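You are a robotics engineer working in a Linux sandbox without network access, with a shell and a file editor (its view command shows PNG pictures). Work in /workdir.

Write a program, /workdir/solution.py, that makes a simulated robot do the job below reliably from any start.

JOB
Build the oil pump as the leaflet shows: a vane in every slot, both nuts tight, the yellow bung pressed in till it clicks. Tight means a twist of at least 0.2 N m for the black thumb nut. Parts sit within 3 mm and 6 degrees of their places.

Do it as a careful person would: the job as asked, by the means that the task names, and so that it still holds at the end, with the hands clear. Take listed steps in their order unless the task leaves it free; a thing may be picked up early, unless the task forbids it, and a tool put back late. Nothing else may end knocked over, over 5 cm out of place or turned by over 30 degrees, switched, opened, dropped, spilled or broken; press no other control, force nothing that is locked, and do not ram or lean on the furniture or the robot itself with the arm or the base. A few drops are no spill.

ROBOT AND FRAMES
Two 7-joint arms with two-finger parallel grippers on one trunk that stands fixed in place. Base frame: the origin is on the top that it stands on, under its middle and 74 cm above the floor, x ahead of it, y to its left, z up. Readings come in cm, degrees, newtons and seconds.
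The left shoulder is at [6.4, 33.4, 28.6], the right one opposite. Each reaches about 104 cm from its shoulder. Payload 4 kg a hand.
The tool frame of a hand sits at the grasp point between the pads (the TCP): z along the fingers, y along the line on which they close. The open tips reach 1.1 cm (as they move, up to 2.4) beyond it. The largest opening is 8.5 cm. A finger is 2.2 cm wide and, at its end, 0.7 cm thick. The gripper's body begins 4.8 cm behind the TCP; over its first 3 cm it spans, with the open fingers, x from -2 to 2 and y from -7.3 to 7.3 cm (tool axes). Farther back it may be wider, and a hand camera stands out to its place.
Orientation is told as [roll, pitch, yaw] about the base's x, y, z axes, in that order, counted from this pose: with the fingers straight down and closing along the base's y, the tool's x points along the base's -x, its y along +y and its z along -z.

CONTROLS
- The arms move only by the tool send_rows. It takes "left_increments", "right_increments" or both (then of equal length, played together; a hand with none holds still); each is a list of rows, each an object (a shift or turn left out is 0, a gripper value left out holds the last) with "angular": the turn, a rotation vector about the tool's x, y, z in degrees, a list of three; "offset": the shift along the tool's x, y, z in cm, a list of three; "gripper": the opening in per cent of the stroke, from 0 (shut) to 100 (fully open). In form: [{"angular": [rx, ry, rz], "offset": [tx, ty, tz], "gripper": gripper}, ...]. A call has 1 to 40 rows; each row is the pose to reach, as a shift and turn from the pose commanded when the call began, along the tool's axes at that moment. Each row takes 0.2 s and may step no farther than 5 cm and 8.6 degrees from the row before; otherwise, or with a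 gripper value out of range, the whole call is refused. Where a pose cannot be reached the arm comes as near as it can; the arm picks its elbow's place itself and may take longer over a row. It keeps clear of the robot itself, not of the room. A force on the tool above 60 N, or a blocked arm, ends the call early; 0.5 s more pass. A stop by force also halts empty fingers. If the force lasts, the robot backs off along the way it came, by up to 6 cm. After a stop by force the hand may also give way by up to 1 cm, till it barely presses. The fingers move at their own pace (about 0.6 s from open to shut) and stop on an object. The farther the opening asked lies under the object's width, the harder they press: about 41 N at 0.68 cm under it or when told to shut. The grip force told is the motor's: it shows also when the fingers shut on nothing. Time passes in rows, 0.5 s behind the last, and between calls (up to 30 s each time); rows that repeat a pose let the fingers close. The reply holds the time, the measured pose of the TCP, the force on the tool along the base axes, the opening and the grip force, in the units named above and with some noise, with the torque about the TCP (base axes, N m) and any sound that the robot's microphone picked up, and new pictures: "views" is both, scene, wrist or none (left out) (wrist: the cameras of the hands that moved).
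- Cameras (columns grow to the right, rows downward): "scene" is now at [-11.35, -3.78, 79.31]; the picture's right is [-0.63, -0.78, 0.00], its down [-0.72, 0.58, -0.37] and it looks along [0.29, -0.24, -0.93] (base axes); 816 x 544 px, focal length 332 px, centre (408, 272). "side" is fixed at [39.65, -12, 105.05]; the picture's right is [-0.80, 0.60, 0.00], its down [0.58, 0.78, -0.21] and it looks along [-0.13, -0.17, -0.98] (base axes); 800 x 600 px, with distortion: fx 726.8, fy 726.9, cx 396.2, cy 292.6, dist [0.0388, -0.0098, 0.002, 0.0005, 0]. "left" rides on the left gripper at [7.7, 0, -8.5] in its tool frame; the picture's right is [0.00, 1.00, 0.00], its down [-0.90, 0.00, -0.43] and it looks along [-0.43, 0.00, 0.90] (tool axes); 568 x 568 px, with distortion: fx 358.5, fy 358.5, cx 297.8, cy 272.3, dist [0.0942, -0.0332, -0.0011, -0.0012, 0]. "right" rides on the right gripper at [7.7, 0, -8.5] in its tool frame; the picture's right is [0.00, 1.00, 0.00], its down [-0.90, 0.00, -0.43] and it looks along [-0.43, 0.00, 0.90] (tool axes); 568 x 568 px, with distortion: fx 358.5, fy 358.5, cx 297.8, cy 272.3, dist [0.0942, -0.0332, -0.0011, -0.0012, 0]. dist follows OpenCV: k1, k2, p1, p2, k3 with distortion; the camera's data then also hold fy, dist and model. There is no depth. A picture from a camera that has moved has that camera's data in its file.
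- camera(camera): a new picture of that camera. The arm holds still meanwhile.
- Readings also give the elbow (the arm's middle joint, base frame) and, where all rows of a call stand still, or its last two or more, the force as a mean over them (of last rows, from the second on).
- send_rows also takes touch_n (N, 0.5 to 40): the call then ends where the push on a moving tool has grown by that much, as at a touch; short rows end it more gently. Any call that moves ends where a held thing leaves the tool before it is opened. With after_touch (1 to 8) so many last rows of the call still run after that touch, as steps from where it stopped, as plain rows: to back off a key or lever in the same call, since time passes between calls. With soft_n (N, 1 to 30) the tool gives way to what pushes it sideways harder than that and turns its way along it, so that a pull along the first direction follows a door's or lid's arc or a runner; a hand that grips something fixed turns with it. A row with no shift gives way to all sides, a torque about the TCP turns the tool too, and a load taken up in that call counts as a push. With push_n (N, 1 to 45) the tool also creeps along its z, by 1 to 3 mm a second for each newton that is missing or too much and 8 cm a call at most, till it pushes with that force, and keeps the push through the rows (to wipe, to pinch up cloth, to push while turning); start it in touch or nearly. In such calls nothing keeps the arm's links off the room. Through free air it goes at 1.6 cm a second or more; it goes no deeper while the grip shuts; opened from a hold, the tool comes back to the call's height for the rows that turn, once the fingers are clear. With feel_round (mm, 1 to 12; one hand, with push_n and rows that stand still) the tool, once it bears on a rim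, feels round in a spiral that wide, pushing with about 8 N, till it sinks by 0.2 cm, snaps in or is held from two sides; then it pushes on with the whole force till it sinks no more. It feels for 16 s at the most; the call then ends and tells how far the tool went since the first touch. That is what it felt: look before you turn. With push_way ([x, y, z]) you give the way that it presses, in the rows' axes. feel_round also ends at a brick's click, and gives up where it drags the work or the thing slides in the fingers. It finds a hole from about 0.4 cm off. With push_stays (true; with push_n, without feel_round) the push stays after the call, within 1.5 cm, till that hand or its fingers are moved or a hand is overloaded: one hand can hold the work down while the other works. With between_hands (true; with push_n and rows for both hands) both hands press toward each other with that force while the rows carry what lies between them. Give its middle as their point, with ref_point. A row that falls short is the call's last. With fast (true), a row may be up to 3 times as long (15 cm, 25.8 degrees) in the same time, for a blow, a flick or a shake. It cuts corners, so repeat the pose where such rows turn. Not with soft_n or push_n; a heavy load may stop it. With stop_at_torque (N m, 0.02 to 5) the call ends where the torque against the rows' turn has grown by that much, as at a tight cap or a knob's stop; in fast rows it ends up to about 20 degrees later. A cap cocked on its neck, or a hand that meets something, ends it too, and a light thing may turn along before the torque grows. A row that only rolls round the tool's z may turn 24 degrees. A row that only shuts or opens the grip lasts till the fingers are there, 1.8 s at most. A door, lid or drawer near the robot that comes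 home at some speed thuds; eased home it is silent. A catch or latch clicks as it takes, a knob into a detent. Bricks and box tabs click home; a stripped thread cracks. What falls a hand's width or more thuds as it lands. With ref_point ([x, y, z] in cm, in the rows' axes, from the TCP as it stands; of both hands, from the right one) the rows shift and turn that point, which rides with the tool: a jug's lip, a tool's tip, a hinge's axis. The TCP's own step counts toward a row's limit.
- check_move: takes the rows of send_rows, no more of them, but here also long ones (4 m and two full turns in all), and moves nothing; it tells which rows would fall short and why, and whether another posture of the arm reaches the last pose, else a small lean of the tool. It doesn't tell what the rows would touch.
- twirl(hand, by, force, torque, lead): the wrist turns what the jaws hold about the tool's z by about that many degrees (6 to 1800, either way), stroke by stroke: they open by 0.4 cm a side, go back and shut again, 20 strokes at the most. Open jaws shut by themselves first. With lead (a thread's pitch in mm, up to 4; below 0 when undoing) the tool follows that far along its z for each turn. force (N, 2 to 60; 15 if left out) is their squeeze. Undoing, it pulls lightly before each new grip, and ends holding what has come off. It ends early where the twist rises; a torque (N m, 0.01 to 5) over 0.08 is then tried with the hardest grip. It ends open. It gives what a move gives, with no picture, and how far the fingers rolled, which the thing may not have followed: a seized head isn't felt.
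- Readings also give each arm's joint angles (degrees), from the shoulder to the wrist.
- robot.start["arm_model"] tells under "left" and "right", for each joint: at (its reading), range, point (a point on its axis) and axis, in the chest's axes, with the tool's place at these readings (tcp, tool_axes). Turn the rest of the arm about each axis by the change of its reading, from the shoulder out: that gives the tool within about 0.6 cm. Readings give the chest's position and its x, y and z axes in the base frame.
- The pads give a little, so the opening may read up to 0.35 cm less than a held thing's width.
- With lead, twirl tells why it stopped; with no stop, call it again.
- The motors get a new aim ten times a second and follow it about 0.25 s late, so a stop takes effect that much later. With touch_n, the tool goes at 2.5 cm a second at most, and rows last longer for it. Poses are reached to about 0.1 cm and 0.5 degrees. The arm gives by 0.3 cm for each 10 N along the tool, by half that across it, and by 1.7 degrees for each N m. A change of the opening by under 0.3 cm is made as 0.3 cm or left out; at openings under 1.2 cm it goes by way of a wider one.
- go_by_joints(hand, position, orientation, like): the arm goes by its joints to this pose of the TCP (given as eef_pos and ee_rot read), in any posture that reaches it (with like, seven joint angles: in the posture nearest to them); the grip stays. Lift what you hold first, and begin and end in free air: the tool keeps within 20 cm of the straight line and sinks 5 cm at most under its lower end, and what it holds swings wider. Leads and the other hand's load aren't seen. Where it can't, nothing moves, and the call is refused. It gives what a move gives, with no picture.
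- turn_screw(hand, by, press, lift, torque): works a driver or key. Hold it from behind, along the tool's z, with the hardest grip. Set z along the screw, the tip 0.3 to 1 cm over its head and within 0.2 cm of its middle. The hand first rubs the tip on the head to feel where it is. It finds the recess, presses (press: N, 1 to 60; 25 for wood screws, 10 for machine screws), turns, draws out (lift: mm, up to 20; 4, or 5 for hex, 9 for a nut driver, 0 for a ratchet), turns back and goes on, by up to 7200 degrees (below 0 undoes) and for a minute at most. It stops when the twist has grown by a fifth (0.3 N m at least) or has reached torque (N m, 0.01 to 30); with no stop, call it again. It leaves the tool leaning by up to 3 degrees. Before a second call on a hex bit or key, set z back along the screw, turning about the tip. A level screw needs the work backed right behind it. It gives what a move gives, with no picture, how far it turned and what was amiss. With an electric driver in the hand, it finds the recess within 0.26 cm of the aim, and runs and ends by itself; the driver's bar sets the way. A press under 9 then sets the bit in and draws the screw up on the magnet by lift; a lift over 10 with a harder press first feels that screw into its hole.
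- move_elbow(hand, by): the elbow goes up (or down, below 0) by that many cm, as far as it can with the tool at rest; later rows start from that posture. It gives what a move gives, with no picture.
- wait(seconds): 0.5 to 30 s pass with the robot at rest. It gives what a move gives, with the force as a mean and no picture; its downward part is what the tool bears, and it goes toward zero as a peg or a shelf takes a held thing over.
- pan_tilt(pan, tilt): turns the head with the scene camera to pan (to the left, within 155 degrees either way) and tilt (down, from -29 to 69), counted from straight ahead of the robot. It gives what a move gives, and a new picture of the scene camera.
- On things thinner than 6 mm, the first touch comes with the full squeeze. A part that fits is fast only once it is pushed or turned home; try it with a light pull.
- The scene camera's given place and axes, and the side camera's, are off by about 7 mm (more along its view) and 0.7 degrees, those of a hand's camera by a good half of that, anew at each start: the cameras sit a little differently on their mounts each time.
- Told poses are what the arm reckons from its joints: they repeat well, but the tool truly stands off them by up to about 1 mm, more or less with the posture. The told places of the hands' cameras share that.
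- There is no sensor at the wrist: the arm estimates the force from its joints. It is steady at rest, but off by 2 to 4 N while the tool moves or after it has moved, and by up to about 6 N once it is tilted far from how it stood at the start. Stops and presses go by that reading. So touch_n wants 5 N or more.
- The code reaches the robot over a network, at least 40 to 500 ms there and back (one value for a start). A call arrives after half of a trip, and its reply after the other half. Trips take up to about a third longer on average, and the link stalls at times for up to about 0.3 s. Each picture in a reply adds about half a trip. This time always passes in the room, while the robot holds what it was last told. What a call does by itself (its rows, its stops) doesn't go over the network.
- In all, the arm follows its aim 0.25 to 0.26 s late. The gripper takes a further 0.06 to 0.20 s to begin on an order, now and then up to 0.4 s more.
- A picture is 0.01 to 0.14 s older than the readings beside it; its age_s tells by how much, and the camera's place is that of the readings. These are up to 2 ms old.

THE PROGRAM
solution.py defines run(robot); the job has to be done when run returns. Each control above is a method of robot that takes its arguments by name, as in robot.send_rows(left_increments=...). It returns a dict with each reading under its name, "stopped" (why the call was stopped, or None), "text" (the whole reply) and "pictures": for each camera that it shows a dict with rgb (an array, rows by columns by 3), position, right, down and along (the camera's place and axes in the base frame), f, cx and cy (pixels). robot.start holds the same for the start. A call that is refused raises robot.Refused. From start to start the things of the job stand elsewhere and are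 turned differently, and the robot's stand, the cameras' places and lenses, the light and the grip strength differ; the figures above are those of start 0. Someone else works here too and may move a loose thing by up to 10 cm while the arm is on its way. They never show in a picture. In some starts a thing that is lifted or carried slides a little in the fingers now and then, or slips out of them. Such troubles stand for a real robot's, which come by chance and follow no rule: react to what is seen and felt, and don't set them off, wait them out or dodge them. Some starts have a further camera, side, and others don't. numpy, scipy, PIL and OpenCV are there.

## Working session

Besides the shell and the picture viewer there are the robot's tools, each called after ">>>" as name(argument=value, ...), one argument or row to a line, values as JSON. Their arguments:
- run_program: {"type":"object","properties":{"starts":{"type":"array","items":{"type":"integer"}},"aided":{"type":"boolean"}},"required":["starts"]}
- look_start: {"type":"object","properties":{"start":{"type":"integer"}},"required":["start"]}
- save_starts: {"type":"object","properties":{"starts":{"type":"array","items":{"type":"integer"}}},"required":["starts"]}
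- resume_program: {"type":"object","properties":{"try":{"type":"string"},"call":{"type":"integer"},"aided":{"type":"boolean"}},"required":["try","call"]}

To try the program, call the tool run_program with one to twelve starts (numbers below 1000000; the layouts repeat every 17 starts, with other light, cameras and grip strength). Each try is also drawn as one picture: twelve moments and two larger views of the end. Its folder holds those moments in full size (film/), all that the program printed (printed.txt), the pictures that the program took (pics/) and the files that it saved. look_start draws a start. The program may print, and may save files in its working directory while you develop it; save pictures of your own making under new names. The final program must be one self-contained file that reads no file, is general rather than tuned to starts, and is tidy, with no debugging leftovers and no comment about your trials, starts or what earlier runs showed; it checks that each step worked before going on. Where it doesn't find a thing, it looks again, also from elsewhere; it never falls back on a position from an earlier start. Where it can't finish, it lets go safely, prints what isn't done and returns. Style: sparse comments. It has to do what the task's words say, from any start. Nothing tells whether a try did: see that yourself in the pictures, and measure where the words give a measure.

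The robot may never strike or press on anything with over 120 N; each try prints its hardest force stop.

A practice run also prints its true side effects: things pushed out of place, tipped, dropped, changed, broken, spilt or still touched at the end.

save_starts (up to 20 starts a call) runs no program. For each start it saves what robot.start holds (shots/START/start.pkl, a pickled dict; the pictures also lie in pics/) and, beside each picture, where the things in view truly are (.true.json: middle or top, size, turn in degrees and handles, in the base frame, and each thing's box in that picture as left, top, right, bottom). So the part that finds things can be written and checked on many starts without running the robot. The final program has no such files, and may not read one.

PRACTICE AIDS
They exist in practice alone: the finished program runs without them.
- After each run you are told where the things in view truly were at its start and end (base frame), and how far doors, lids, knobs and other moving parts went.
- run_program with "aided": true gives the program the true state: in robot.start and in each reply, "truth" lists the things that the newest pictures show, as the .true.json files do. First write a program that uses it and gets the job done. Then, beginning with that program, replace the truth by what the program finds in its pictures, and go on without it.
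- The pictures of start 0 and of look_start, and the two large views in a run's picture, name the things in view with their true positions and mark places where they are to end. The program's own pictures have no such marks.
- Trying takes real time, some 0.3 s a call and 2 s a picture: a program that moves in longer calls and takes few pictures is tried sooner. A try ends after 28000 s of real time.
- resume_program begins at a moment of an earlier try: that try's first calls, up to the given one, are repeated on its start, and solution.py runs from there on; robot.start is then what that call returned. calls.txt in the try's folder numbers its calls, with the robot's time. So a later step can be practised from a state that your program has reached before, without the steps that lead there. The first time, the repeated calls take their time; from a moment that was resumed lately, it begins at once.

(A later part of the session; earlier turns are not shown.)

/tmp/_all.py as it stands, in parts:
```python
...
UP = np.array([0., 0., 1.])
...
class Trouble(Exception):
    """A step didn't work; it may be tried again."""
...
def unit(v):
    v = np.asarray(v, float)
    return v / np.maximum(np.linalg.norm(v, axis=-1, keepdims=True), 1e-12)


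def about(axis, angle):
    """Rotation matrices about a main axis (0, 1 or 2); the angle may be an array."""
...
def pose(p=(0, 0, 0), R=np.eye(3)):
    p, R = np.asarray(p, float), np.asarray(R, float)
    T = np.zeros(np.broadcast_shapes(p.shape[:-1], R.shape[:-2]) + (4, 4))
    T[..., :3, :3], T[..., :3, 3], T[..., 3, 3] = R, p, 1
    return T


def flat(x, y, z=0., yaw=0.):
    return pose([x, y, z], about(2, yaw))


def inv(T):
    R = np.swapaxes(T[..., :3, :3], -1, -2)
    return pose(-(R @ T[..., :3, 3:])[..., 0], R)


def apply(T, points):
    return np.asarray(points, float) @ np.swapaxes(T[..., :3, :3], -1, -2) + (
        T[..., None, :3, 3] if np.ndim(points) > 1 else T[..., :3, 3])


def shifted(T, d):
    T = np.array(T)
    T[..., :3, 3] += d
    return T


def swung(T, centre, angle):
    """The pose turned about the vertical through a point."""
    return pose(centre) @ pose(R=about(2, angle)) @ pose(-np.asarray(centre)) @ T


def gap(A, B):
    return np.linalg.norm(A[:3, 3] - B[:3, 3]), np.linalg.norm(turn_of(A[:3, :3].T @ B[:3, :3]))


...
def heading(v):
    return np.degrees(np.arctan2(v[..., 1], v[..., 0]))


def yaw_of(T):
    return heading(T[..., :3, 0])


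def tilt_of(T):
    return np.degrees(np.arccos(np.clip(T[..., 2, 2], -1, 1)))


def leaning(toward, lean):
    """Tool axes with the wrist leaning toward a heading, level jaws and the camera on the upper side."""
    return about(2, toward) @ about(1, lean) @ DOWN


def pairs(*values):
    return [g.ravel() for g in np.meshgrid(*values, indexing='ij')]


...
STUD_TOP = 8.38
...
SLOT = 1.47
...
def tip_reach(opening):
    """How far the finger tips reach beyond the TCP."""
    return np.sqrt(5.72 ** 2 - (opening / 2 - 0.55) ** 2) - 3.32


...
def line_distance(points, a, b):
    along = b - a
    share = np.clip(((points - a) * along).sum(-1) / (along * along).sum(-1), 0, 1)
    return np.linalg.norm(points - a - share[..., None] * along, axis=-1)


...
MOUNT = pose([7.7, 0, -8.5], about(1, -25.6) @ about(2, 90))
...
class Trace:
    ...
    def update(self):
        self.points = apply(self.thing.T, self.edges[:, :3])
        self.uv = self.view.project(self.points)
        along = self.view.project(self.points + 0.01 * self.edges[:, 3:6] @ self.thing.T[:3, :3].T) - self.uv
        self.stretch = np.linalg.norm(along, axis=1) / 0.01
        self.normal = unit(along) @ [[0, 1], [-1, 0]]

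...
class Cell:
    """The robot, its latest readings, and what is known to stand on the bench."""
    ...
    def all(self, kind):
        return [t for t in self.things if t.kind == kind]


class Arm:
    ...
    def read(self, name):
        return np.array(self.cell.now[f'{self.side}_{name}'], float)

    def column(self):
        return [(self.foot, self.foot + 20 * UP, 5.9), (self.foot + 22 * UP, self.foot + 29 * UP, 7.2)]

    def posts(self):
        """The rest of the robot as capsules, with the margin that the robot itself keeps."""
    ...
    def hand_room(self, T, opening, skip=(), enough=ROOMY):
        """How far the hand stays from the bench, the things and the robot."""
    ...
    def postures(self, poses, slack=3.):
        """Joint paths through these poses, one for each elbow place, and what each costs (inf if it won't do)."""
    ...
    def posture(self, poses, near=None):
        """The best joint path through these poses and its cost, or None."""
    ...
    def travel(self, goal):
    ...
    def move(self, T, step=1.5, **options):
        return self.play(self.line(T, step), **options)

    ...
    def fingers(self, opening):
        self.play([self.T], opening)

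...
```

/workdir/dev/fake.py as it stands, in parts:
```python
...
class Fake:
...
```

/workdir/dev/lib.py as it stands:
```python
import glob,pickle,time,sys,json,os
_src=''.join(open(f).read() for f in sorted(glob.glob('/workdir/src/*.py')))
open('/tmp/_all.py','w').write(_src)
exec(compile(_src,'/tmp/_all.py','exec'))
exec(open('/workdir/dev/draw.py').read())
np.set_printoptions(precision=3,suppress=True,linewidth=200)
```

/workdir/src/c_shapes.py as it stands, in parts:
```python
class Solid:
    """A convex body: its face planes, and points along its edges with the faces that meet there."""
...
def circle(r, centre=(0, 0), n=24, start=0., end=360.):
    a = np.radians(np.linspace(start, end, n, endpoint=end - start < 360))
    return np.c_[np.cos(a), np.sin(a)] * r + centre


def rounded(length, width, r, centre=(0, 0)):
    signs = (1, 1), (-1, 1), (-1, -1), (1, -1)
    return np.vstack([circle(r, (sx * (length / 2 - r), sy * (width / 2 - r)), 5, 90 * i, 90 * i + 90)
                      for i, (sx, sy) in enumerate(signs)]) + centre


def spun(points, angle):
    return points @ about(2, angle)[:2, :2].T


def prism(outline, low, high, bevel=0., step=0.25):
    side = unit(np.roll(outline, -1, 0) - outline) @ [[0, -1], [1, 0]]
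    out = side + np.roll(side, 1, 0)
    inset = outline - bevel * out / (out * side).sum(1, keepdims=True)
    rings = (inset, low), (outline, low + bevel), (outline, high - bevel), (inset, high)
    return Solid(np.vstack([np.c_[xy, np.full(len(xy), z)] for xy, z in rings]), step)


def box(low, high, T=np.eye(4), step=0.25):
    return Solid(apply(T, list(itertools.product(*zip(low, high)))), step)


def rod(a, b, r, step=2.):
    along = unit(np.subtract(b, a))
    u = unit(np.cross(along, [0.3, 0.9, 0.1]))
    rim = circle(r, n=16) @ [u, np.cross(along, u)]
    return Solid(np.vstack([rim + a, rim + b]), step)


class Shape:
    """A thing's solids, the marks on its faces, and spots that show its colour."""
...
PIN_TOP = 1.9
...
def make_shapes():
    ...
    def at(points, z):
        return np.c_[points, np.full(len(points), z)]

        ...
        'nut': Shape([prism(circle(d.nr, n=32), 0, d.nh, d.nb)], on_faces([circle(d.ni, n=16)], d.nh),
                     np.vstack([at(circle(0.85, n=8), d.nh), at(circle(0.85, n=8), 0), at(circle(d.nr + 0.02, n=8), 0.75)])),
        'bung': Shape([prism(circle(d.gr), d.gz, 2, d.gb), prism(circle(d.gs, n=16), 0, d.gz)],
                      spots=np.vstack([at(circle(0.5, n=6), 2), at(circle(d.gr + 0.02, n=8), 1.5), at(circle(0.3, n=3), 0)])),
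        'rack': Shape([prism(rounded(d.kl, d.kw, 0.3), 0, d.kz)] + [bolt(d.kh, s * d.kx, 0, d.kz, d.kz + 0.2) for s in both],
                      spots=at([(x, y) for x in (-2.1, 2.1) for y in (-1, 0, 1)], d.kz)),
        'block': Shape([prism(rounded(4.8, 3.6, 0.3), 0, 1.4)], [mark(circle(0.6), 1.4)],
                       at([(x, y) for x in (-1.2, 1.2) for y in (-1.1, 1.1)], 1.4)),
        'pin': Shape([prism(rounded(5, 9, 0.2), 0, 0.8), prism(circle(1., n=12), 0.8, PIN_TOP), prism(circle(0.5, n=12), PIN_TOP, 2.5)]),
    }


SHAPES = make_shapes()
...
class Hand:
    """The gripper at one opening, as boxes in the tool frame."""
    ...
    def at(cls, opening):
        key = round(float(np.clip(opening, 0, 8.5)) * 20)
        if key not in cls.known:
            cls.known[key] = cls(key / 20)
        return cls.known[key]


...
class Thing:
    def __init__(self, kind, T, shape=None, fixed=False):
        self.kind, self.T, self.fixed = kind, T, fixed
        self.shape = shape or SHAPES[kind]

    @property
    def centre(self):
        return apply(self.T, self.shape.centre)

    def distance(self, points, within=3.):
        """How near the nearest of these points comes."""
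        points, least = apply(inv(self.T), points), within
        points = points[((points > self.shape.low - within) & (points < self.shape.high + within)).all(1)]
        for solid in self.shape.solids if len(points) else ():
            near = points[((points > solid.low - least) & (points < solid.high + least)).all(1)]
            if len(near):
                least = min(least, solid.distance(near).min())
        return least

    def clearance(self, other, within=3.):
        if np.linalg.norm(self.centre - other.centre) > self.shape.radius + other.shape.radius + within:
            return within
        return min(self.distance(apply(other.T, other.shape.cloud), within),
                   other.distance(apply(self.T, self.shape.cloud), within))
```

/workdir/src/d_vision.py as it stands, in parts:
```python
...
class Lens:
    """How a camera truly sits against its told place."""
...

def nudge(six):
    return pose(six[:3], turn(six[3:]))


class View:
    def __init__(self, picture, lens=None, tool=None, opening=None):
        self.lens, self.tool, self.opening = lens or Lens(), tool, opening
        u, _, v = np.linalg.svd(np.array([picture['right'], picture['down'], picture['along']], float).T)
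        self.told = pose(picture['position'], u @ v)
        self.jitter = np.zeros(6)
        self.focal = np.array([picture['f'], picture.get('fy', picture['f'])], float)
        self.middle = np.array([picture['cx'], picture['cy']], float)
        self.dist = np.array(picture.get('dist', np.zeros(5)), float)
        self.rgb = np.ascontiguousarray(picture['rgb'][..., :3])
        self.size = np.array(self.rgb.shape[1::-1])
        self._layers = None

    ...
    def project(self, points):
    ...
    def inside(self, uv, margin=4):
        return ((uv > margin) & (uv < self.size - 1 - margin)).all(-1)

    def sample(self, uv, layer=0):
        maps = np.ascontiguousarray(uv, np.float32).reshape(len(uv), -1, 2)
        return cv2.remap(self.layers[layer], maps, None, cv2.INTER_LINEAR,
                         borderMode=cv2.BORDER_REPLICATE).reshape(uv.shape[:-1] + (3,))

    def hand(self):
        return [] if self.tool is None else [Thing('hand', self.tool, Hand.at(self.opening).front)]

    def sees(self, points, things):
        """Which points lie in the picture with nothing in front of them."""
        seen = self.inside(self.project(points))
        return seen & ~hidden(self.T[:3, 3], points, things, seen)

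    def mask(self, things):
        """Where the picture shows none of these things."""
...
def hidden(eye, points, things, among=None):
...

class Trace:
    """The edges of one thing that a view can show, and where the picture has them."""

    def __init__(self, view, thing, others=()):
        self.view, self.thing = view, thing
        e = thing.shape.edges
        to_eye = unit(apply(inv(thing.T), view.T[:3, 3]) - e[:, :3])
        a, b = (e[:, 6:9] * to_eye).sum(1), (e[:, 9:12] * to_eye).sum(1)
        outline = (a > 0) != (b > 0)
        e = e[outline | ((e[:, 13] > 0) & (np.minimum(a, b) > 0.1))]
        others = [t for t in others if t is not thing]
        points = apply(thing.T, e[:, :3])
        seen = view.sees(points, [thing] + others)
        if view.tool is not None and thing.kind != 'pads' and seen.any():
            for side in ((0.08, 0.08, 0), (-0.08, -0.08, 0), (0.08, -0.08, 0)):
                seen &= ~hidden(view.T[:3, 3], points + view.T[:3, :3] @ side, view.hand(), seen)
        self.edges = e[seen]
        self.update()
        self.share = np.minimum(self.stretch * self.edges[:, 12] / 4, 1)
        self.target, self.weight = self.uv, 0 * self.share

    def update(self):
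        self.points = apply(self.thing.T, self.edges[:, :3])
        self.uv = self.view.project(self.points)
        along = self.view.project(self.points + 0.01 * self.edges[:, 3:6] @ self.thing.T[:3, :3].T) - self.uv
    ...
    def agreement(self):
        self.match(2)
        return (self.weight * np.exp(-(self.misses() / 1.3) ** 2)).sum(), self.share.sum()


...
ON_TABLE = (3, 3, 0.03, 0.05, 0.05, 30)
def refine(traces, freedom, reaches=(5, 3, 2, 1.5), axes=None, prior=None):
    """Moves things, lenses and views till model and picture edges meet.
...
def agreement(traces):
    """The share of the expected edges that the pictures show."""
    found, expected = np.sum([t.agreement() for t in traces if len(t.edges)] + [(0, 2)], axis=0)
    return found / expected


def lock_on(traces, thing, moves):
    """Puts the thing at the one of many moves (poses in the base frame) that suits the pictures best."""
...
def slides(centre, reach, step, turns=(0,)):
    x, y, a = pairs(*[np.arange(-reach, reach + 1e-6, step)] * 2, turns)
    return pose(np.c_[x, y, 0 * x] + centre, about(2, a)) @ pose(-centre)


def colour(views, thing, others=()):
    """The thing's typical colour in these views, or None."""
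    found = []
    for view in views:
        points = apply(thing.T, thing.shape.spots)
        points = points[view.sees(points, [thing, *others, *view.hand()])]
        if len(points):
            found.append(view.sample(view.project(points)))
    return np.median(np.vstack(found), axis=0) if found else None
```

```bash
cd /workdir && python3 - <<'EOF'
s=open('src/d_vision.py').read()
s=s.replace('''class Trace:
    """The edges of one thing that a view can show, and where the picture has them."""

    def __init__(self, view, thing, others=()):
        self.view, self.thing = view, thing
        e = thing.shape.edges
        to_eye = unit(apply(inv(thing.T), view.T[:3, 3]) - e[:, :3])
        a, b = (e[:, 6:9] * to_eye).sum(1), (e[:, 9:12] * to_eye).sum(1)
        outline = (a > 0) != (b > 0)
        e = e[outline | ((e[:, 13] > 0) & (np.minimum(a, b) > 0.1))]
        others = [t for t in others if t is not thing]
        points = apply(thing.T, e[:, :3])
        seen = view.sees(points, [thing] + others)
        if view.tool is not None and thing.kind != 'pads' and seen.any():
            for side in ((0.08, 0.08, 0), (-0.08, -0.08, 0), (0.08, -0.08, 0)):
                seen &= ~hidden(view.T[:3, 3], points + view.T[:3, :3] @ side, view.hand(), seen)
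''','''def facing_edges(thing, eye):
    e = thing.shape.edges
    to_eye = unit(apply(inv(thing.T), eye) - e[:, :3])
    a, b = (e[:, 6:9] * to_eye).sum(1), (e[:, 9:12] * to_eye).sum(1)
    return e[((a > 0) != (b > 0)) | ((e[:, 13] > 0) & (np.minimum(a, b) > 0.1))]


class Trace:
    """The edges of one thing that a view can show, and where the picture has them."""

    def __init__(self, view, thing, others=()):
        self.view, self.thing = view, thing
        eye = view.T[:3, 3]
        e = facing_edges(thing, eye)
        points = apply(thing.T, e[:, :3])
        seen = view.sees(points, [thing] + [t for t in others if t is not thing])
        if thing.kind != 'pads' and seen.any():
            for side in ((0, 0.08, 0), (0.08, -0.05, 0), (-0.08, -0.05, 0)):
                seen &= ~hidden(eye, points + view.T[:3, :3] @ side, view.hand(), seen)
''')
s=s.replace('''        return [] if self.tool is None else [Thing('hand', self.tool, Hand.at(self.opening).front)]''','''        return [Thing('hand', self.tool, Hand.at(self.opening).front)]''')
s=s.replace('''    def __init__(self, picture, lens=None, tool=None, opening=None):
        self.lens, self.tool, self.opening = lens or Lens(), tool, opening''','''    def __init__(self, picture, lens, tool, opening):
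        self.lens, self.tool, self.opening = lens, tool, opening''')
s=s.replace('''    @property
    def T(self):
        return nudge(self.error)


def nudge''','''
def nudge''')
open('src/d_vision.py','w').write(s)
s=open('src/c_shapes.py').read()
s=s.replace("""        'pin': Shape([prism(rounded(5, 9, 0.2), 0, 0.8), prism(circle(1., n=12), 0.8, PIN_TOP), prism(circle(0.5, n=12), PIN_TOP, 2.5)]),
""","""        'stand': Shape([prism(rounded(14, 6, 0.2), 0, 0.8)]
                       + [prism(circle(1., (s * 4.5, 0), 12), 0.8, PIN_TOP) for s in both]),
        'leaflet': Shape([Solid([(s * 21, y, z) for s in both for y, z in ((-9.65, 0), (5.8, 26.5), (9.65, 0))], 1.)],
                         spots=[(x, -9.68 + 0.583 * z, z) for x, z in zip(*pairs((-20.3, 20.3), range(1, 26, 3)))]
                         + [(x, -9.4, 0.5) for x in range(-18, 19, 3)]),
        'print': Shape([box((-21, -9.65, 0), (21, 5.8, 26.5), step=9)],
                       spots=[(x, -9.7 + 0.583 * z, z) for x, z in zip(*pairs(range(-19, 20, 2), np.arange(1, 23, 1.5)))]),
""")
open('src/c_shapes.py','w').write(s)
EOF
cat > src/f_find.py <<'EOF'
PERIOD = {'rotor': 60, 'nut': 0, 'bung': 0}


def tinted(kind, rgb):
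    """Whether a colour suits a kind of thing."""
    if rgb is None:
        return False
    r, g, b = rgb
    warmth = (r - b) / (max(rgb) + 10)
    if kind in ('body', 'cover'):
        return warmth < -0.06
    if kind in ('bung', 'unions'):
        return warmth > 0.3 and g > 0.72 * r and g - b > 2 * (r - g)
    if kind in ('plate', 'rack', 'block'):
        return warmth > 0.1 and r > 110
    if kind in ('nut', 'vane'):
        return abs(warmth) < 0.27 and max(rgb) < 150
    return abs(warmth) < 0.24


class Chart:
    """The edges in some views, laid on a level plane; their directions are doubled angles."""

    def __init__(self, views, centre, reach, height, others=(), cell=0.18):
        self.cell, steps = cell, np.arange(-reach, reach, cell)
        x, y = np.meshgrid(centre[0] + steps, centre[1] + steps)
        self.points = np.stack([x, y, np.full_like(x, height)], -1)
        total, self.cover = np.zeros(x.shape, np.complex64), np.zeros(x.shape, np.float32)
        for view in views:
            uv = view.project(self.points.reshape(-1, 3)).reshape(x.shape + (2,)).astype(np.float32)
            free = cv2.remap(view.mask([*others, *view.hand()]), uv, None, cv2.INTER_NEAREST)
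            free = cv2.erode(free, np.ones((3, 3), np.uint8))
            if free.any():
                image = cv2.GaussianBlur(view.sample(uv), (0, 0), 0.6)
                slope = (((cv2.Sobel(image, -1, 1, 0) + 1j * cv2.Sobel(image, -1, 0, 1)) / 8) ** 2).sum(-1)
                total += free * slope / (abs(slope) + 50)
                self.cover += free
        self.edges = total / np.maximum(self.cover, 1)

    def peaks(self, points, directions, lengths, yaws, count, apart):
        """The best places for a flat outline, as score, x, y and yaw."""
        half = int(np.linalg.norm(points, axis=1).max() / self.cell) + 2
        best, best_yaw = np.full(self.cover.shape, -1.), np.zeros(self.cover.shape)
        parts = np.ascontiguousarray(self.edges.real), np.ascontiguousarray(self.edges.imag)
        for yaw in yaws:
            kernel = np.zeros((2 * half + 1,) * 2, np.complex64)
            i, j = (spun(points, yaw) / self.cell + half).round().astype(int).T
            np.add.at(kernel, (j, i), -lengths * np.exp(2j * np.radians(directions + yaw)) / lengths.sum())
            score = sum(cv2.filter2D(a, -1, np.ascontiguousarray(k), borderType=cv2.BORDER_CONSTANT)
                        for a, k in zip(parts, (kernel.real, kernel.imag)))
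            best_yaw[score > best] = yaw
            best = np.maximum(best, score)
        j, i = np.nonzero((best == ndimage.maximum_filter(best, 2 * int(apart / self.cell) + 1)) & (best > 0.1))
        return [(best[b, a], *self.points[b, a, :2], best_yaw[b, a])
                for b, a in sorted(zip(j, i), key=lambda p: -best[p])[:count]]


def outline(kind, rest):
    """The main edges that a resting thing shows from above, and their height."""
    thing, eye = Thing(kind, rest), rest[:3, 3] + 45 * UP
    e = facing_edges(thing, eye)
    e = e[~hidden(eye, apply(rest, e[:, :3]), [thing])]
    points, along = apply(rest, e[:, :3]), e[:, 3:6] @ rest[:3, :3].T
    lengths = e[:, 12] * np.linalg.norm(along[:, :2], axis=1)
    height = min(points[:, 2], key=lambda z: lengths @ abs(points[:, 2] - z))
    main = abs(points[:, 2] - height) < 0.75
    return points[main, :2], heading(along[main]), lengths[main], height


def traces_of(views, thing, others):
    views = [v for v in views if v.inside(v.project(thing.centre), -40)]
    return [Trace(v, thing, others) for v in views]


def fit_on_bench(views, thing, others, reaches=(4, 2.5, 1.5), freedom=ON_TABLE):
    """Refines a thing's place, and tells how well it then suits the pictures."""
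    refine(traces_of(views, thing, others), {thing: freedom}, reaches)
    return agreement(traces_of(views, thing, others))


def sightings(views, kind, rest, centre, reach, others, count=6):
    """Things of one kind that rest in this way near a place, the surest first."""
    points, directions, lengths, height = outline(kind, rest)
    radius = np.linalg.norm(points, axis=1).max()
    period = PERIOD.get(kind, 180) if abs(rest[2, 2]) > 0.9 else 360
    yaws = np.arange(0, period or 1, min(15, 28 / radius))
    chart = Chart(views, centre, reach + radius, height, others, 0.18 if radius > 1.8 else 0.12)
    found = []
    for _, x, y, yaw in chart.peaks(points, directions, lengths, yaws, count, min(radius, 2)):
        thing = Thing(kind, flat(x, y, 0, yaw) @ rest)
        thing.score = fit_on_bench(views, thing, others)
        thing.rgb = colour(views, thing, others)
        found.append(thing)
    return sorted(found, key=lambda t: -t.score)


def calibrate(views, body, others, reach, level_spread):
    """Fits the pump's body in each view alone, then finds the one body and lens error that suit them all."""
    traces = []
    for view in views:
        copy = Thing('body', body.T)
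        trace = Trace(view, copy, others)
        if trace.edges[:, 12].sum() > 35:
            lock_on([trace], copy, slides(copy.centre, reach, reach / 8, (-2, 0, 2)))
            refine([Trace(view, copy, others)], {copy: (1, 1, 1, 1, 1, 3)}, (6, 4, 2.5, 1.5))
            trace = Trace(view, copy, others)
            if agreement([trace]) > 0.35:
                trace.thing = body
                traces.append(trace)
    if len(traces) < 2:
        return 0.
    views = [t.view for t in traces]
    freedom = {body: (3, 3, level_spread, 0.02, 0.02, 10), views[0].lens: (0.5, 0.5, 0.8, 0.5, 0.5, 0.5)}
    refine(traces, freedom, (0, 0))
    traces = [Trace(v, body, others) for v in views]
    refine(traces, {**freedom, **{v: VIEW_PLAY for v in views}}, (4, 2.5, 1.5))
    return agreement(traces)


VIEW_PLAY = (0.03, 0.03, 0.03, 0.04, 0.04, 0.04)


def find_body(views, centre, others):
    found = [t for v in views for t in sightings([v], 'body', np.eye(4), v.T[:3, 3], 32, others, 2)
             if tinted('body', t.rgb) and t.score > 0.3]
    if not found:
        return None
    return max(found, key=lambda t: sum(o.score for o in found if np.linalg.norm(o.centre - t.centre) < 2.5) + t.score)


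def find_leaflets(views, centre, others):
    """Leaflets that stand near a place, found by their lower edge, white margin and print."""
    chart = Chart(views, centre, 62, 0., others, 0.36)
    x = np.arange(-21, 21, 0.3)
    found = []
    for _, px, py, yaw in chart.peaks(np.c_[x, 0 * x], 0 * x, 1 + 0 * x, np.arange(0, 180, 1.5), 30, 3):
        for side in (0, 180):
            thing = Thing('leaflet', flat(px, py, 0, yaw + side) @ pose([0, 9.65, 0]))
            traces = [Trace(v, thing, others) for v in views]
            along, turns = pairs(np.arange(-12, 12, 0.3), (-1, 0, 1))
            lock_on(traces, thing, thing.T @ pose(np.c_[along, 0 * along, 0 * along], about(2, turns)) @ inv(thing.T))
            traces = [Trace(v, thing, others) for v in views]
            refine(traces, {thing: ON_TABLE}, (8, 4, 2.5))
            margin, face = (shades(views, apply(thing.T, SHAPES[k].spots), [thing, *others]) for k in ('leaflet', 'print'))
            if len(margin) > 15 and len(face) > 40:
                white = np.mean(margin.min(1) > 0.74 * margin.max(1))
                blue = np.mean(face[:, 2] > 1.1 * face[:, 0])
                thing.score = agreement(traces) * white * min(1, blue / 0.06)
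                thing.rgb = (agreement(traces), white, blue, len(margin))
                found.append(thing)
    kept = []
    for thing in sorted(found, key=lambda t: -t.score):
        if thing.score > 0.1 and all(np.linalg.norm(thing.centre - k.centre) > 30 for k in kept):
            kept.append(thing)
    return kept
EOF
python3 - <<'EOF'
s=open('/workdir/src/d_vision.py').read()
a=s.index('def colour(')
s=s[:a]+'''def shades(views, points, others):
    """The colours that the views show at these points."""
    seen = [(view, points[view.sees(points, [*others, *view.hand()])]) for view in views]
    return np.vstack([np.zeros((0, 3))] + [view.sample(view.project(p)) for view, p in seen if len(p)])


def colour(views, thing, others=()):
    """The thing's typical colour in these views, or None."""
    found = shades(views, apply(thing.T, thing.shape.spots), [thing, *others])
    return np.median(found, axis=0) if len(found) else None
'''
open('/workdir/src/d_vision.py','w').write(s)
EOF
cat > dev/t6.py <<'EOF'
exec(open('/workdir/dev/lib.py').read())
np.set_printoptions(precision=2)
def load(k):
    side,sh=pickle.load(open(f'runs/006_start{k}/survey.pkl','rb'));L=Lens()
    return side,[View(p,L,T,o) for p,T,o in sh]
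for k in map(int,sys.argv[1:]):
    side,V=load(k);t0=time.time()
    foot=np.array([6.4,33.4 if side=='left' else -33.4,0])
    oth=[Thing('post',np.eye(4),Shape([rod(foot,foot+30*UP,4.9),rod((0,0,0),(0,0,10),5.),rod((7,0,9),(-10,0,9),3),rod((0,0,9),(-13,0,75),2.2)]))]
    b=find_body(V,foot,oth);print(k,'body',b.T[:3,3],yaw_of(b.T).round(1),b.score.round(2),b.rgb,round(time.time()-t0,1))
    a=calibrate(V,b,oth,1.6,.05);print('  cal',round(a,2),V[0].lens.error,b.T[:3,3],round(time.time()-t0,1))
    L=find_leaflets(V,foot,oth+[b])
    for l in L:print('  leaflet',l.T[:2,3],yaw_of(l.T).round(),round(l.score,2),np.array(l.rgb),round(time.time()-t0,1))
    oth+=[b]+L[:1]
    for kind,z,n in(('plate',1.9,2),('rack',0,2),('ring',0,1),('cover',0,1),('rotor',0,1),('block',0,1),('nut',0,2),('bung',0,1)):
        f=sightings(V,kind,pose([0,0,z]),foot+(8,0,0),50,oth);g=[t for t in f if tinted(kind,t.rgb)]
        print('  ',kind,' | '.join(f"{t.T[0,3]:.1f},{t.T[1,3]:.1f} {t.score:.2f} {'' if t in g else 'X'}{np.round(t.rgb if t.rgb is not None else 0).astype(int)}" for t in f[:n+1]))
        oth+=g[:n]
    print('  t',round(time.time()-t0,1))
EOF
python3 dev/t6.py 0 14 > /tmp/a.txt & python3 dev/t6.py 3 16 > /tmp/b.txt; wait; cat /tmp/a.txt /tmp/b.txt
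```

```text
0 body [ 16.22 -36.55   0.01] 89.9 0.61 [ 80.12 106.68 150.88] 10.9
  cal 0.67 [-0.1  -0.42  0.09  0.1  -0.22  0.06] [ 16.66 -36.05   0.01] 12.0
  leaflet [-13.04 -35.23] 94.0 0.52 [ 0.52  1.    0.17 52.  ] 18.3
   plate 20.1,-62.6 0.80 [218 166  98] | 11.1,-62.6 0.79 [214 159  92] | 27.2,-44.2 0.58 X[157 155 149]
   rack 18.7,-11.0 0.78 [183 152 105] | 11.2,-11.0 0.73 [198 166 117] | 32.2,-6.6 0.46 [139 117  94]
   ring 27.2,-44.2 0.78 [157 156 149] | 27.9,-23.6 0.32 X[ 28  77 137]
   cover 27.7,-23.8 0.73 [ 29  78 138] | 29.9,-27.1 0.22 X[125 106  88]
   rotor 9.8,-47.3 0.67 [208 209 202] | 31.9,-10.2 0.17 X[188 158 111]
   block 32.2,-10.5 0.76 [198 164 116] | -17.6,-75.0 0.53 X[130 128 125]
   nut 30.5,-34.9 0.68 [67 63 59] | 15.8,-23.2 0.63 [51 44 38] | -16.1,-74.5 0.28 [128 125 122]
   bung -4.8,-6.3 0.79 [207 173  53] | -15.7,-74.1 0.38 X[127 126 123]
  t 35.5
14 body [ 17.29 -35.71  -0.01] 89.9 0.52 [ 41.25  91.48 152.02] 10.8
  cal 0.62 [-0.1   0.37 -0.56 -0.14  0.05  0.09] [ 16.57 -35.96  -0.01] 12.2
  leaflet [-11.22 -31.18] 88.0 0.59 [ 0.59  1.    0.17 36.  ] 18.7
   plate 11.1,-62.6 0.76 [246 177 101] | 20.2,-62.6 0.75 [243 173  98] | 24.5,-37.4 0.51 [221 206 187]
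   rack 18.5,-10.8 0.79 [243 195 138] | 11.0,-10.9 0.77 [248 206 143] | 32.0,-6.4 0.48 [190 152 116]
   ring 24.5,-37.4 0.83 [222 206 187] | 9.8,-46.2 0.26 X[ 63 105 171]
   cover 10.0,-45.7 0.78 [ 44 107 173] | 35.4,-26.6 0.21 X[186 149 112]
   rotor 29.5,-56.0 0.63 [204 192 178] | 31.5,-10.2 0.15 X[242 208 149]
   block 32.0,-10.3 0.78 [253 222 165] | -17.6,-74.7 0.51 [142 131 122]
   nut 35.4,-26.6 0.68 [106  94  80] | 35.4,-40.5 0.58 [110  97  80] | 15.4,-22.4 0.24 X[199 167  91]
   bung 15.6,-22.3 0.69 [247 236 111] | -15.8,-73.6 0.34 X[140 128 120]
  t 37.5
3 body [18.62 51.    0.  ] 89.8 0.64 [ 50.31  79.6  123.61] 10.8
  cal 0.64 [ 0.21 -0.06  0.13 -0.03 -0.15 -0.15] [18.75 51.03  0.  ] 11.5
  leaflet [41.01 60.43] -96.0 0.57 [ 0.57  1.    0.17 45.  ] 17.9
   plate 15.3,77.7 0.81 [203 172 112] | 24.4,77.6 0.79 [198 153  92] | 4.0,69.4 0.58 [174 165 151]
   rack 16.7,25.9 0.78 [177 142  96] | 24.2,25.9 0.72 [186 155 107] | 3.1,21.5 0.43 [140 113  85]
   ring 4.0,69.4 0.82 [174 165 152] | 19.8,13.1 0.31 X[ 27  66 115]
   cover 19.8,13.2 0.78 [ 26  67 116] | 53.6,11.4 0.23 X[64 60 47]
   rotor 7.1,44.1 0.66 [156 149 141] | 53.6,8.6 0.21 X[76 64 46]
   block 3.1,25.4 0.79 [178 147 101] | 4.4,-7.5 0.27 X[ 59  83 112]
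   nut 33.5,29.8 0.69 [76 70 63] | 17.0,63.6 0.64 [60 55 48] | 13.7,27.1 0.36 X[103  76  38]
   bung 13.6,27.1 0.74 [181 147  50] | 53.6,8.2 0.35 X[84 65 45]
  t 36.8
16 body [ 16.64 -36.17  -0.01] 90.4 0.6 [ 35.13  80.41 137.41] 10.7
  cal 0.73 [ 0.02 -0.15 -0.64 -0.1   0.16  0.05] [ 16.55 -35.92  -0.01] 11.9
  leaflet [-11.85 -33.46] 86.0 0.56 [ 0.56  1.    0.19 43.  ] 17.9
   plate 20.1,-62.5 0.83 [232 177 107] | 11.1,-62.5 0.81 [227 167  98] | 22.8,-48.0 0.63 X[219 210 200]
   rack 18.5,-10.9 0.86 [192 152 103] | 11.0,-10.9 0.76 [202 163 114] | 32.0,-6.4 0.47 [144 116  89]
   ring 22.8,-48.0 0.88 [219 210 200] | 5.5,-16.1 0.26 X[ 41  84 138]
   cover 5.3,-16.5 0.79 [ 32  86 143] | 5.8,-20.4 0.22 X[96 85 84]
   rotor 25.7,-27.8 0.70 [216 208 200] | 31.7,-10.2 0.19 X[199 160 114]
   block 32.0,-10.3 0.80 [212 171 120] | -17.8,-75.0 0.54 X[143 133 127]
   nut 24.0,-3.9 0.75 [69 63 57] | 10.0,-25.6 0.68 [45 41 37] | 27.1,-13.8 0.33 X[142 113  65]
   bung 27.4,-14.0 0.43 [189 150  65] | -16.2,-73.9 0.37 X[141 132 124]
  t 34.5
```

```bash
cd /workdir && python3 - <<'EOF'
s=open('src/f_find.py').read()
s=s.replace('''        self.cell, steps = cell, np.arange(-reach, reach, cell)
        x, y = np.meshgrid(centre[0] + steps, centre[1] + steps)
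        self.points = np.stack([x, y, np.full_like(x, height)], -1)
        total, self.cover = np.zeros(x.shape, np.complex64), np.zeros(x.shape, np.float32)
        for view in views:
            uv = view.project(self.points.reshape(-1, 3)).reshape(x.shape + (2,)).astype(np.float32)
''','''        n = 4 * int(reach / cell / 2 + 2)
        self.cell, self.corner = cell, np.array(centre[:2]) - n * cell / 2
        y, x = pairs(*[np.arange(1.5, n, 4) * cell] * 2)
        coarse = np.c_[np.c_[x, y] + self.corner, np.full(len(x), height)]
        total, self.cover = np.zeros((n, n), np.complex64), np.zeros((n, n), np.float32)
        for view in views:
            uv = cv2.resize(view.project(coarse).reshape(n // 4, n // 4, 2).astype(np.float32), (n, n))
''')
s=s.replace('''                slope = (((cv2.Sobel(image, -1, 1, 0) + 1j * cv2.Sobel(image, -1, 0, 1)) / 8) ** 2).sum(-1)
''','''                gx, gy, add = cv2.Sobel(image, -1, 1, 0), cv2.Sobel(image, -1, 0, 1), np.full((1, 3), 1 / 64)
                slope = cv2.transform(gx * gx - gy * gy, add) + 2j * cv2.transform(gx * gy, add)
''')
s=s.replace("return [(best[b, a], *self.points[b, a, :2], best_yaw[b, a])","return [(best[b, a], *(self.corner + self.cell * np.array([a, b])), best_yaw[b, a])")
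s=s.replace('''    found = [t for v in views for t in sightings([v], 'body', np.eye(4), v.T[:3, 3], 32, others, 2)''','''    found = [t for v in views for t in sightings([v], 'body', np.eye(4), v.T[:3, 3], 30, others, 2)''').replace("def find_body(views, centre, others)","def find_body(views, others)")
s=s.replace("0.18 if radius > 1.8 else 0.12)","float(np.clip(radius / 16, 0.13, 0.3)))")
s=s.replace("                thing.rgb = (agreement(traces), white, blue, len(margin))\n","").replace("thing.score > 0.1 and all","thing.score > 0.25 and all")
s=s.replace('''        thing.rgb = colour(views, thing, others)
        found.append(thing)
''','''        if thing.score > 0.36 and tinted(kind, colour(views, thing, others)):
            found.append(thing)
''').replace('''v.T[:3, 3], 30, others, 2)
             if tinted('body', t.rgb) and t.score > 0.3]''','''v.T[:3, 3], 30, others, 2)]''')
s=s.replace("\n\nVIEW_PLAY = (0.03, 0.03, 0.03, 0.04, 0.04, 0.04)\n","").replace("PERIOD = {'rotor': 60, 'nut': 0, 'bung': 0}","PERIOD = {'rotor': 60, 'nut': 0, 'bung': 0}\nVIEW_PLAY = (0.03, 0.03, 0.03, 0.04, 0.04, 0.04)")
open('src/f_find.py','w').write(s)
EOF
cat > src/g_plan.py <<'EOF'
# The faces that the pads may take: turn about the part's axis, width, half length, from and to height, cost.
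FACES = {
    'plate': [(0, 5.4, 2.1, 0, 0.6, 0)],
    'ring': [(0, 5.4, 2.1, 0, 2.4, 0)],
    'cover': [(0, 5.4, 2.1, 0.15, 1.15, 0)],
    'rotor': [(30, 4., 0.3, 0, 2.4, 0), (0, 4.04, 0.1, 0, 2.4, 0.5)],
    'vane': [(0, 0.48, 0.55, 0, 2.3, 0), (90, 1.1, 0.24, 0, 2.3, 3)],
    'nut': [(0, 2.58, 0.1, 0, 1.5, 0)],
    'bung': [(0, 2., 0.1, 1, 2, 0)],
}
PRESSURE = 0.12
LIFT = 3.5


def likenesses(kind, T):
    """The poses in which the part looks the same."""
    turns = pose(R=about(2, np.arange(0, 360, PERIOD.get(kind, 180) or 15)))
    if tilt_of(T) > 30 and kind not in ('cover', 'bung'):
        turns = np.vstack([turns, turns @ pose([0, 0, SHAPES[kind].high[2]], about(1, 180))])
    return T @ turns


def grips(face, lean):
    """Tool poses in the part's frame that take a face at this lean, and what their weakness costs."""
    spin, width, half, low, high, cost = face
    R = leaning(0, lean)
    u, h = pairs(np.linspace(-half, half, 15), np.linspace(low, high, 17))
    tu, th = pairs(np.arange(-2.1, 2.2, 0.3), np.arange(low - 1.2, high + 1.3, 0.15))
    du, dh = u - tu[:, None], h - th[:, None]
    across, along = du * R[0, 0] + dh * R[2, 0], du * R[0, 2] + dh * R[2, 2]
    on = (abs(across) < 1.02) & (along < -0.05) & (along > -3)
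    n = np.maximum(on.sum(1), 1)
    mu, mh = on @ u / n, on @ h / n
    spread = np.sqrt(np.maximum(on @ (u * u + h * h) / n - mu ** 2 - mh ** 2, 1e-6))
    good = (spread > 0.16) & (abs(mu) < 1.5) & (on.any(1))
    tips = np.c_[tu, 0 * tu, th][good]
    cost = cost + 0.7 / spread + 1.2 * mu ** 2 + 0.3 * (on * across).sum(1) ** 2 / n ** 2
    return pose(R=about(2, spin)) @ pose(tips - tip_reach(width) * R[:, 2], R), cost[good]


def pad_floor(T, width):
    """The height of the pads' lowest corner."""
    corners = [(x, y * (width / 2 + 0.65), tip_reach(width)) for x in (-1.1, 1.1) for y in (-1, 1)]
    return apply(T, corners)[..., 2].min(-1)


def slant_cost(T):
    """Steep hands are best, and the camera sees most from the upper side."""
    lean = np.degrees(np.arccos(np.clip(-T[..., 2, 2], -1, 1)))
    under = np.degrees(np.arcsin(np.clip(-T[..., 2, 0], 0, 1)))
    return np.where((lean < 66) & (abs(T[..., 2, 1]) < 0.4), 0.6 * (lean / 40) ** 2 + (under / 35) ** 2, np.inf)


def cramp_cost(room):
    return 3 * max(0, 0.55 - room)


class Seat:
    """Where a part is to go, how high it has to come in, and how far it may slide down by itself."""

    def __init__(self, T, rise, fall=0., floor=0., sweep=0.):
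        self.T, self.rise, self.fall, self.floor, self.sweep = T, rise, fall, floor, sweep

    def path(self, tool, drop=0.):
        """Tool poses from the hover down to the seat, and on through the first turn of a nut."""
        down = pose(np.outer(np.linspace(self.rise, drop, 4), UP)) @ tool[..., None, :, :]
        turns = [swung(down[..., -1:, :, :], self.T[:3, 3], -a) for a in np.arange(self.sweep, 0, -25)[::-1]]
        return np.concatenate([down] + turns, -3)


class Way:
    """One end of a carry: the tool pose at the part, the hover pose with its posture, and the cost."""

    def __init__(self, cost, part, tool, hover, q, **more):
        self.cost, self.part, self.tool, self.hover, self.q = cost, part, tool, hover, q
        vars(self).update(more)


class Planner:
    def __init__(self, arm):
        self.arm, self.shunned = arm, []

    def reach_cost(self, paths):
        cost = slant_cost(paths[:, -1])
        steep = np.isfinite(cost)
        if steep.any():
            cost[steep] += self.arm.postures(paths[steep], 0.)[1].min(-1)
        return cost

    def fresh(self, tool):
        return not any(np.linalg.norm(tool[:3, 3] - T[:3, 3]) < 2 and gap(tool, T)[1] < 12 for T in self.shunned)

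    def take(self, part, source, grip, width):
        """The way in to a part and out with it, or None."""
        tool, room = source @ grip, self.arm.hand_room
        shut = room(tool, width, [part], 0.6)
        if shut < 0.15 or not self.fresh(tool):
            return None
        for out in (UP, unit(UP - tool[:3, 2]), -tool[:3, 2]):
            path = np.array([shifted(tool, UP + s * out) for s in (LIFT - 1, (LIFT - 1) / 2, 0)] + [tool])
            for extra in (1.4, 0.9, 0.55):
                least = shut
                for T in path[::-1]:
                    least = min(least, room(T, width + extra, [part], 0.6)) if least >= 0.15 else least
                if least >= min(shut, 0.25 if extra > 0.6 else 0.15):
                    found = self.arm.posture(path)
                    if found is None:
                        return None
                    cost = found[1] + slant_cost(tool) + cramp_cost(least) + (1.4 - extra) + (out is not UP) * 0.5
                    return Way(cost, source, tool, path[0], found[0][0], opening=width + extra, path=path)
        return None

    def put(self, part, seat, goal, grip, width):
        """The way down to a seat and out again with open fingers, or None."""
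        tool = goal @ grip

        def room(T):
            least = self.arm.hand_room(T, width + 0.7, [part], 0.6)
            return least if least < 0.15 else min(least, self.arm.hand_room(T, width, [part], 0.6))

        lowest = max(0., seat.floor + 0.2 - pad_floor(tool, width))
        if lowest > seat.fall or not self.fresh(tool) or room(shifted(tool, seat.fall * UP)) < 0.15:
            return None
        for drop in [*np.arange(lowest, seat.fall, 0.15), seat.fall]:
            least = room(shifted(tool, drop * UP))
            if least >= 0.15:
                break
        path = seat.path(tool, drop)
        found = self.arm.posture(path)
        if found is None:
            return None
        for T in [*path, shifted(tool, (drop + 0.7) * UP)]:
            least = min(least, room(T))
            if least < 0.15:
                return None
        cost = found[1] + slant_cost(tool) + 0.5 * cramp_cost(least) + 1.2 * drop
        return Way(cost, goal, tool, path[0], found[0][0], seat=seat, drop=drop)

    @staticmethod
    def cheapest(costs, attempt, limit=np.inf):
        best = None
        for i in np.argsort(costs):
            if costs[i] >= (best.cost - 0.3 if best else limit):
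                break
            way = attempt(i)
            if way and way.cost < (best.cost if best else limit):
                best = way
        return best

    def goals(self, kind, seats):
        return [(seat, T) for seat in seats for T in likenesses(kind, seat.T)]

    def deliver(self, part, seats, grip, width):
        """The best seat for a part that is in the hand."""
        goals = self.goals(part.kind, seats)
        costs = self.reach_cost(np.array([seat.path(T @ grip) for seat, T in goals]))
        return self.cheapest(costs, lambda i: self.put(part, *goals[i], grip, width))

    def carry(self, part, seats, source=None, tries=1500):
        """The best grip that suits both the part's place and one of the seats, with the ways at both ends."""
        sources, goals = likenesses(part.kind, part.T if source is None else source), self.goals(part.kind, seats)
        options = []
        for face, lean in itertools.product(FACES[part.kind], range(-130, 131, 5)):
            G, costs = grips(face, lean)
            if not len(G) or not np.isfinite(slant_cost(sources @ G[0])).any():
                continue
            usual = G[costs.argmin()]
            at_goal = self.reach_cost(np.array([seat.path(T @ usual) for seat, T in goals]))
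            if not np.isfinite(at_goal).any():
                continue
            at_source = self.reach_cost(np.stack([shifted(sources @ usual, LIFT * UP), sources @ usual], 1))
            seat, goal = goals[at_goal.argmin()]
            drop = np.maximum(seat.floor + 0.2 - pad_floor(goal @ G, face[1]), 0)
            above = pad_floor(sources[at_source.argmin()] @ G, face[1]) - self.arm.cell.level
            bound = costs + 1.2 * drop + 3 * np.maximum(0.55 - above, 0) + at_source.min() + at_goal.min()
            options += [(bound[i], costs[i], G[i], face[1], at_source, at_goal)
                        for i in np.flatnonzero((above > 0.2) & (drop <= seat.fall) & np.isfinite(bound))]
        options.sort(key=lambda option: option[0])
        best = None
        for n, (bound, cost, grip, width, at_source, at_goal) in enumerate(options[:tries]):
            limit = best.cost if best else np.inf
            if bound > limit - 0.3 - n / 200:
                break
            put = self.cheapest(at_goal, lambda i: self.put(part, *goals[i], grip, width), limit - cost - at_source.min())
            take = put and self.cheapest(at_source, lambda i: self.take(part, sources[i], grip, width),
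                                         limit - cost - put.cost)
            if take:
                best = take
                vars(best).update(cost=cost + take.cost + put.cost, grip=grip, width=width, put=put)
        return best

    def vantage(self, target, distance, taken=(), slants=(-35, -15, 0, 20, 35)):
        """A posture from which the camera sees a point, unlike the views already taken."""
        arm = self.arm
        toward, slant, far = pairs(np.arange(0, 360, 15), slants, (1, 1.25))
        R = leaning(toward, slant + 21)
        eyes = target + (distance * far)[:, None] * (about(2, toward) @ about(1, slant) @ UP)
        tools = pose(eyes - R @ MOUNT[:3, 3], R)
        q, costs = arm.postures(tools[:, None], 6.)
        costs = (costs + np.nan_to_num(abs(q[:, :, 0] - arm.q).max(-1)) / 90).min(1) + 4 * (far - 1)
        for view in taken:
            like = unit(eyes - target) @ unit(view.T[:3, 3] - target)
            costs += 5 * np.exp((like - 1) / 0.12) + np.maximum(R[:, :, 1] @ view.tool[:3, 1], 0)
        for i in np.argsort(costs)[:np.isfinite(costs).sum()]:
            sight = np.linspace(eyes[i], target, 12)[:-1]
            if (min(line_distance(sight, a, b).min() - r for a, b, r in arm.column() + arm.posts()) > 0
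                    and not hidden(eyes[i], target[None], arm.cell.all('leaflet')).any()
                    and self.fresh(tools[i]) and arm.hand_room(tools[i], 8.5) > 2):
                found = arm.posture(tools[i][None], arm.q)
                if found:
                    return found[0][0]
        raise Trouble('no place to look from')
EOF
sed -i '/^PRESSURE/d' src/g_plan.py
cat > dev/t7.py <<'EOF'
exec(open('/workdir/dev/lib.py').read());exec(open('dev/fake.py').read())
np.set_printoptions(precision=1)
NAMES={'port plate':'plate','pump rotor':'rotor','cam ring':'ring','pump vane':'vane','pump cover':'cover','black thumb nut':'nut','priming bung':'bung','pump leaflet':'leaflet'}
def truth(k):
    out={}
    for f in glob.glob(f'/workdir/shots/{k}/pics/*.true.json'):
        j=json.load(open(f));j=j if isinstance(j,list) else j.get('things',j)
        for t in j:
            if t['name'] in NAMES: out[(t['name'],tuple(t['middle']))]=t
    return list(out.values())
if __name__=='__main__': print(json.load(open(glob.glob('/workdir/shots/0/pics/*side.true.json')[0]))[0] if 1 else 0)
EOF
head -c 400 shots/0/pics/*side.true.json
```

```text
{"time_s": 0.0, "things": [{"name": "port plate", "centre": [20.0, -62.5, 2.2], "size": [10.2, 5.4, 0.6], "yaw": 90.0, "tilt": 0, "foot_top_z": [1.9, 2.5], "box": [279, 72, 324, 127]}, {"name": "port plate", "centre": [11.0, -62.5, 2.2], "size": [10.2, 5.4, 0.6], "yaw": 90.0, "tilt": 0, "foot_top_z": [1.9, 2.5], "box": [327, 41, 372, 94]}, {"name": "pump rotor", "centre": [9.7, -47.2, 1.2], "size"
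```

```bash
cd /workdir && cat > dev/t7.py <<'EOF'
exec(open('/workdir/dev/lib.py').read());exec(open('dev/fake.py').read())
np.set_printoptions(precision=1)
NAMES={'port plate':'plate','pump rotor':'rotor','cam ring':'ring','pump vane':'vane','pump cover':'cover','black thumb nut':'nut','priming bung':'bung','pump leaflet':'leaflet'}
def world(k):
    out={}
    for f in glob.glob(f'/workdir/shots/{k}/pics/*.true.json'):
        for t in json.load(open(f))['things']:
            if t['name'] in NAMES: out[(t['name'],tuple(t['centre']))]=t
    th=[]
    for t in out.values():
        kind=NAMES[t['name']];R=about(2,t['yaw'])@about(1,t.get('tilt',0));th.append(Thing(kind,pose(np.array(t['centre'])-R@SHAPES[kind].centre,R)))
        if not t.get('tilt'): th[-1].T[2,3]=t['foot_top_z'][0]
    p=[t for t in th if t.kind=='plate'];c=(p[0].T[:3,3]+p[1].T[:3,3])/2;s=np.sign(c[1])
    b=flat(18.5,51,0,-90) if s>0 else flat(16.5,c[1]+26.5,0,90)
    th+=[Thing('body',b),Thing('unions',b),Thing('stand',flat(c[0],c[1])),Thing('block',b@flat(25.6,-15.5,0,90))]+[Thing('rack',b@flat(25,y)) for y in(-2,5.5)]
    if not any(t.kind=='leaflet' for t in th): th.append(Thing('leaflet',b@flat(1,27)))
    return th
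if __name__=='__main__':
  for k in map(int,sys.argv[1:]):
    f=Fake(k);cell=Cell(f);cell.things=world(k);body=cell.all('body')[0]
    arm,far=cell.arms if body.T[1,3]>0 else cell.arms[::-1]
    far.travel(far.posture([pose(far.foot+(32,0,40),leaning(180,0))],far.q)[0][0])
    P=Planner(arm);B=body.T;out=[]
    def seat(z,fall,floor,x=0,a=0,sweep=0): return Seat(B@flat(0,0,z,a)@flat(x,0),STUD_TOP+1.1-z,fall,floor,sweep)
    slots=[seat(3.4,1.6,5.8,SLOT,a) for a in range(0,360,60)];studs=[seat(8.2,0,7.7+.5,4,a,90) for a in(0,180)]
    todo={kd:cell.all(kd) for kd in FACES}
    for kind,seats in [('plate',[seat(2.8,1.6,2.8)]),('rotor',[seat(3.4,1.2,3.4)]),('ring',[seat(3.4,1.6,3.4)])]+[('vane',slots)]*6+[('plate',[seat(5.8,1,5.8)]),('cover',[seat(6.4,.8,6.4)]),('nut',studs),('nut',studs),('bung',[seat(7.1,0,8.1)])]:
        if not todo[kind]: out.append(kind+' missing');continue
        part=todo[kind].pop(0);t0=time.time();w=P.carry(part,seats);t1=time.time()
        if not w: out.append(f'{kind} NONE at {part.T[:2,3]} {t1-t0:.0f}s');part.T=seats[0].T;seats.pop(0);continue
        lean=np.degrees(np.arcsin(w.tool[2,0]));msg=''
        try:
            arm.fingers(w.opening);arm.travel(w.q);arm.move(w.tool);arm.fingers(w.width);arm.held,arm.hold,arm.width=part,inv(w.grip),w.width;arm.move(w.hover)
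            arm.travel(w.put.q);arm.move(shifted(w.put.tool,w.put.drop*UP));arm.held=None;arm.fingers(w.width+.7);arm.move(w.put.hover)
        except Trouble as e: msg=str(e);arm.held=None
        part.T=w.put.part;seats.remove(w.put.seat)
        out.append(f'{kind} c{w.cost:.0f} l{lean:.0f} d{w.put.drop:.1f}'+(f' {t1-t0:.0f}+{time.time()-t1:.0f}s' if time.time()-t0>4 else '')+msg)
    print(k,round(f.now['time']),'; '.join(out),flush=True)
EOF
timeout 550 python3 dev/t7.py 0 2 > /tmp/a.txt 2>&1 & timeout 550 python3 dev/t7.py 1 16 > /tmp/b.txt 2>&1; wait; cat /tmp/a.txt /tmp/b.txt
```

```text
0 310 plate c5 l45 d0.8; rotor c5 l40 d0.0; ring c3 l45 d0.0; vane c5 l30 d1.1; vane c5 l35 d1.1; vane c6 l40 d1.1; vane c6 l40 d1.1; vane c6 l40 d1.2; vane c6 l50 d1.0; plate c5 l45 d0.7; cover c5 l45 d0.0; nut c5 l35 d0.0; nut c5 l35 d0.0; bung NONE at [-4.9 -6.4] 3s
2 448 plate c2 l10 d0.1; rotor c4 l25 d0.0 9+0s; ring c1 l15 d0.0; vane c5 l35 d1.0 5+0s; vane c5 l30 d1.2; vane c5 l30 d1.1; vane c4 l20 d0.9; vane c4 l15 d1.1; vane c5 l30 d1.1; plate c2 l10 d0.1; cover c5 l50 d0.0; nut c3 l0 d0.0; nut c5 l30 d0.0; bung c5 l30 d0.0
1 399 plate c3 l25 d0.5; rotor c2 l20 d0.0; ring c2 l25 d0.0; vane c5 l30 d1.1 5+0s; vane c5 l25 d1.1; vane c5 l20 d1.2; vane c6 l40 d1.1; vane c6 l40 d1.2; vane c6 l40 d1.1; plate c3 l20 d0.4; cover NONE at [  8.6 -45.1] 31s; nut c4 l25 d0.0; nut c4 l30 d0.0; bung c4 l20 d0.0
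16 346 plate c5 l45 d0.8; rotor c5 l40 d0.0; ring c3 l45 d0.0; vane c5 l30 d1.1; vane c5 l35 d1.1; vane c6 l40 d1.1; vane c6 l40 d1.1; vane c6 l40 d1.2; vane c6 l50 d1.0; plate c5 l45 d0.7; cover NONE at [  5.3 -16.6] 17s; nut c5 l40 d0.0; nut c5 l35 d0.0; bung NONE at [ 27.  -13.1] 0s
```

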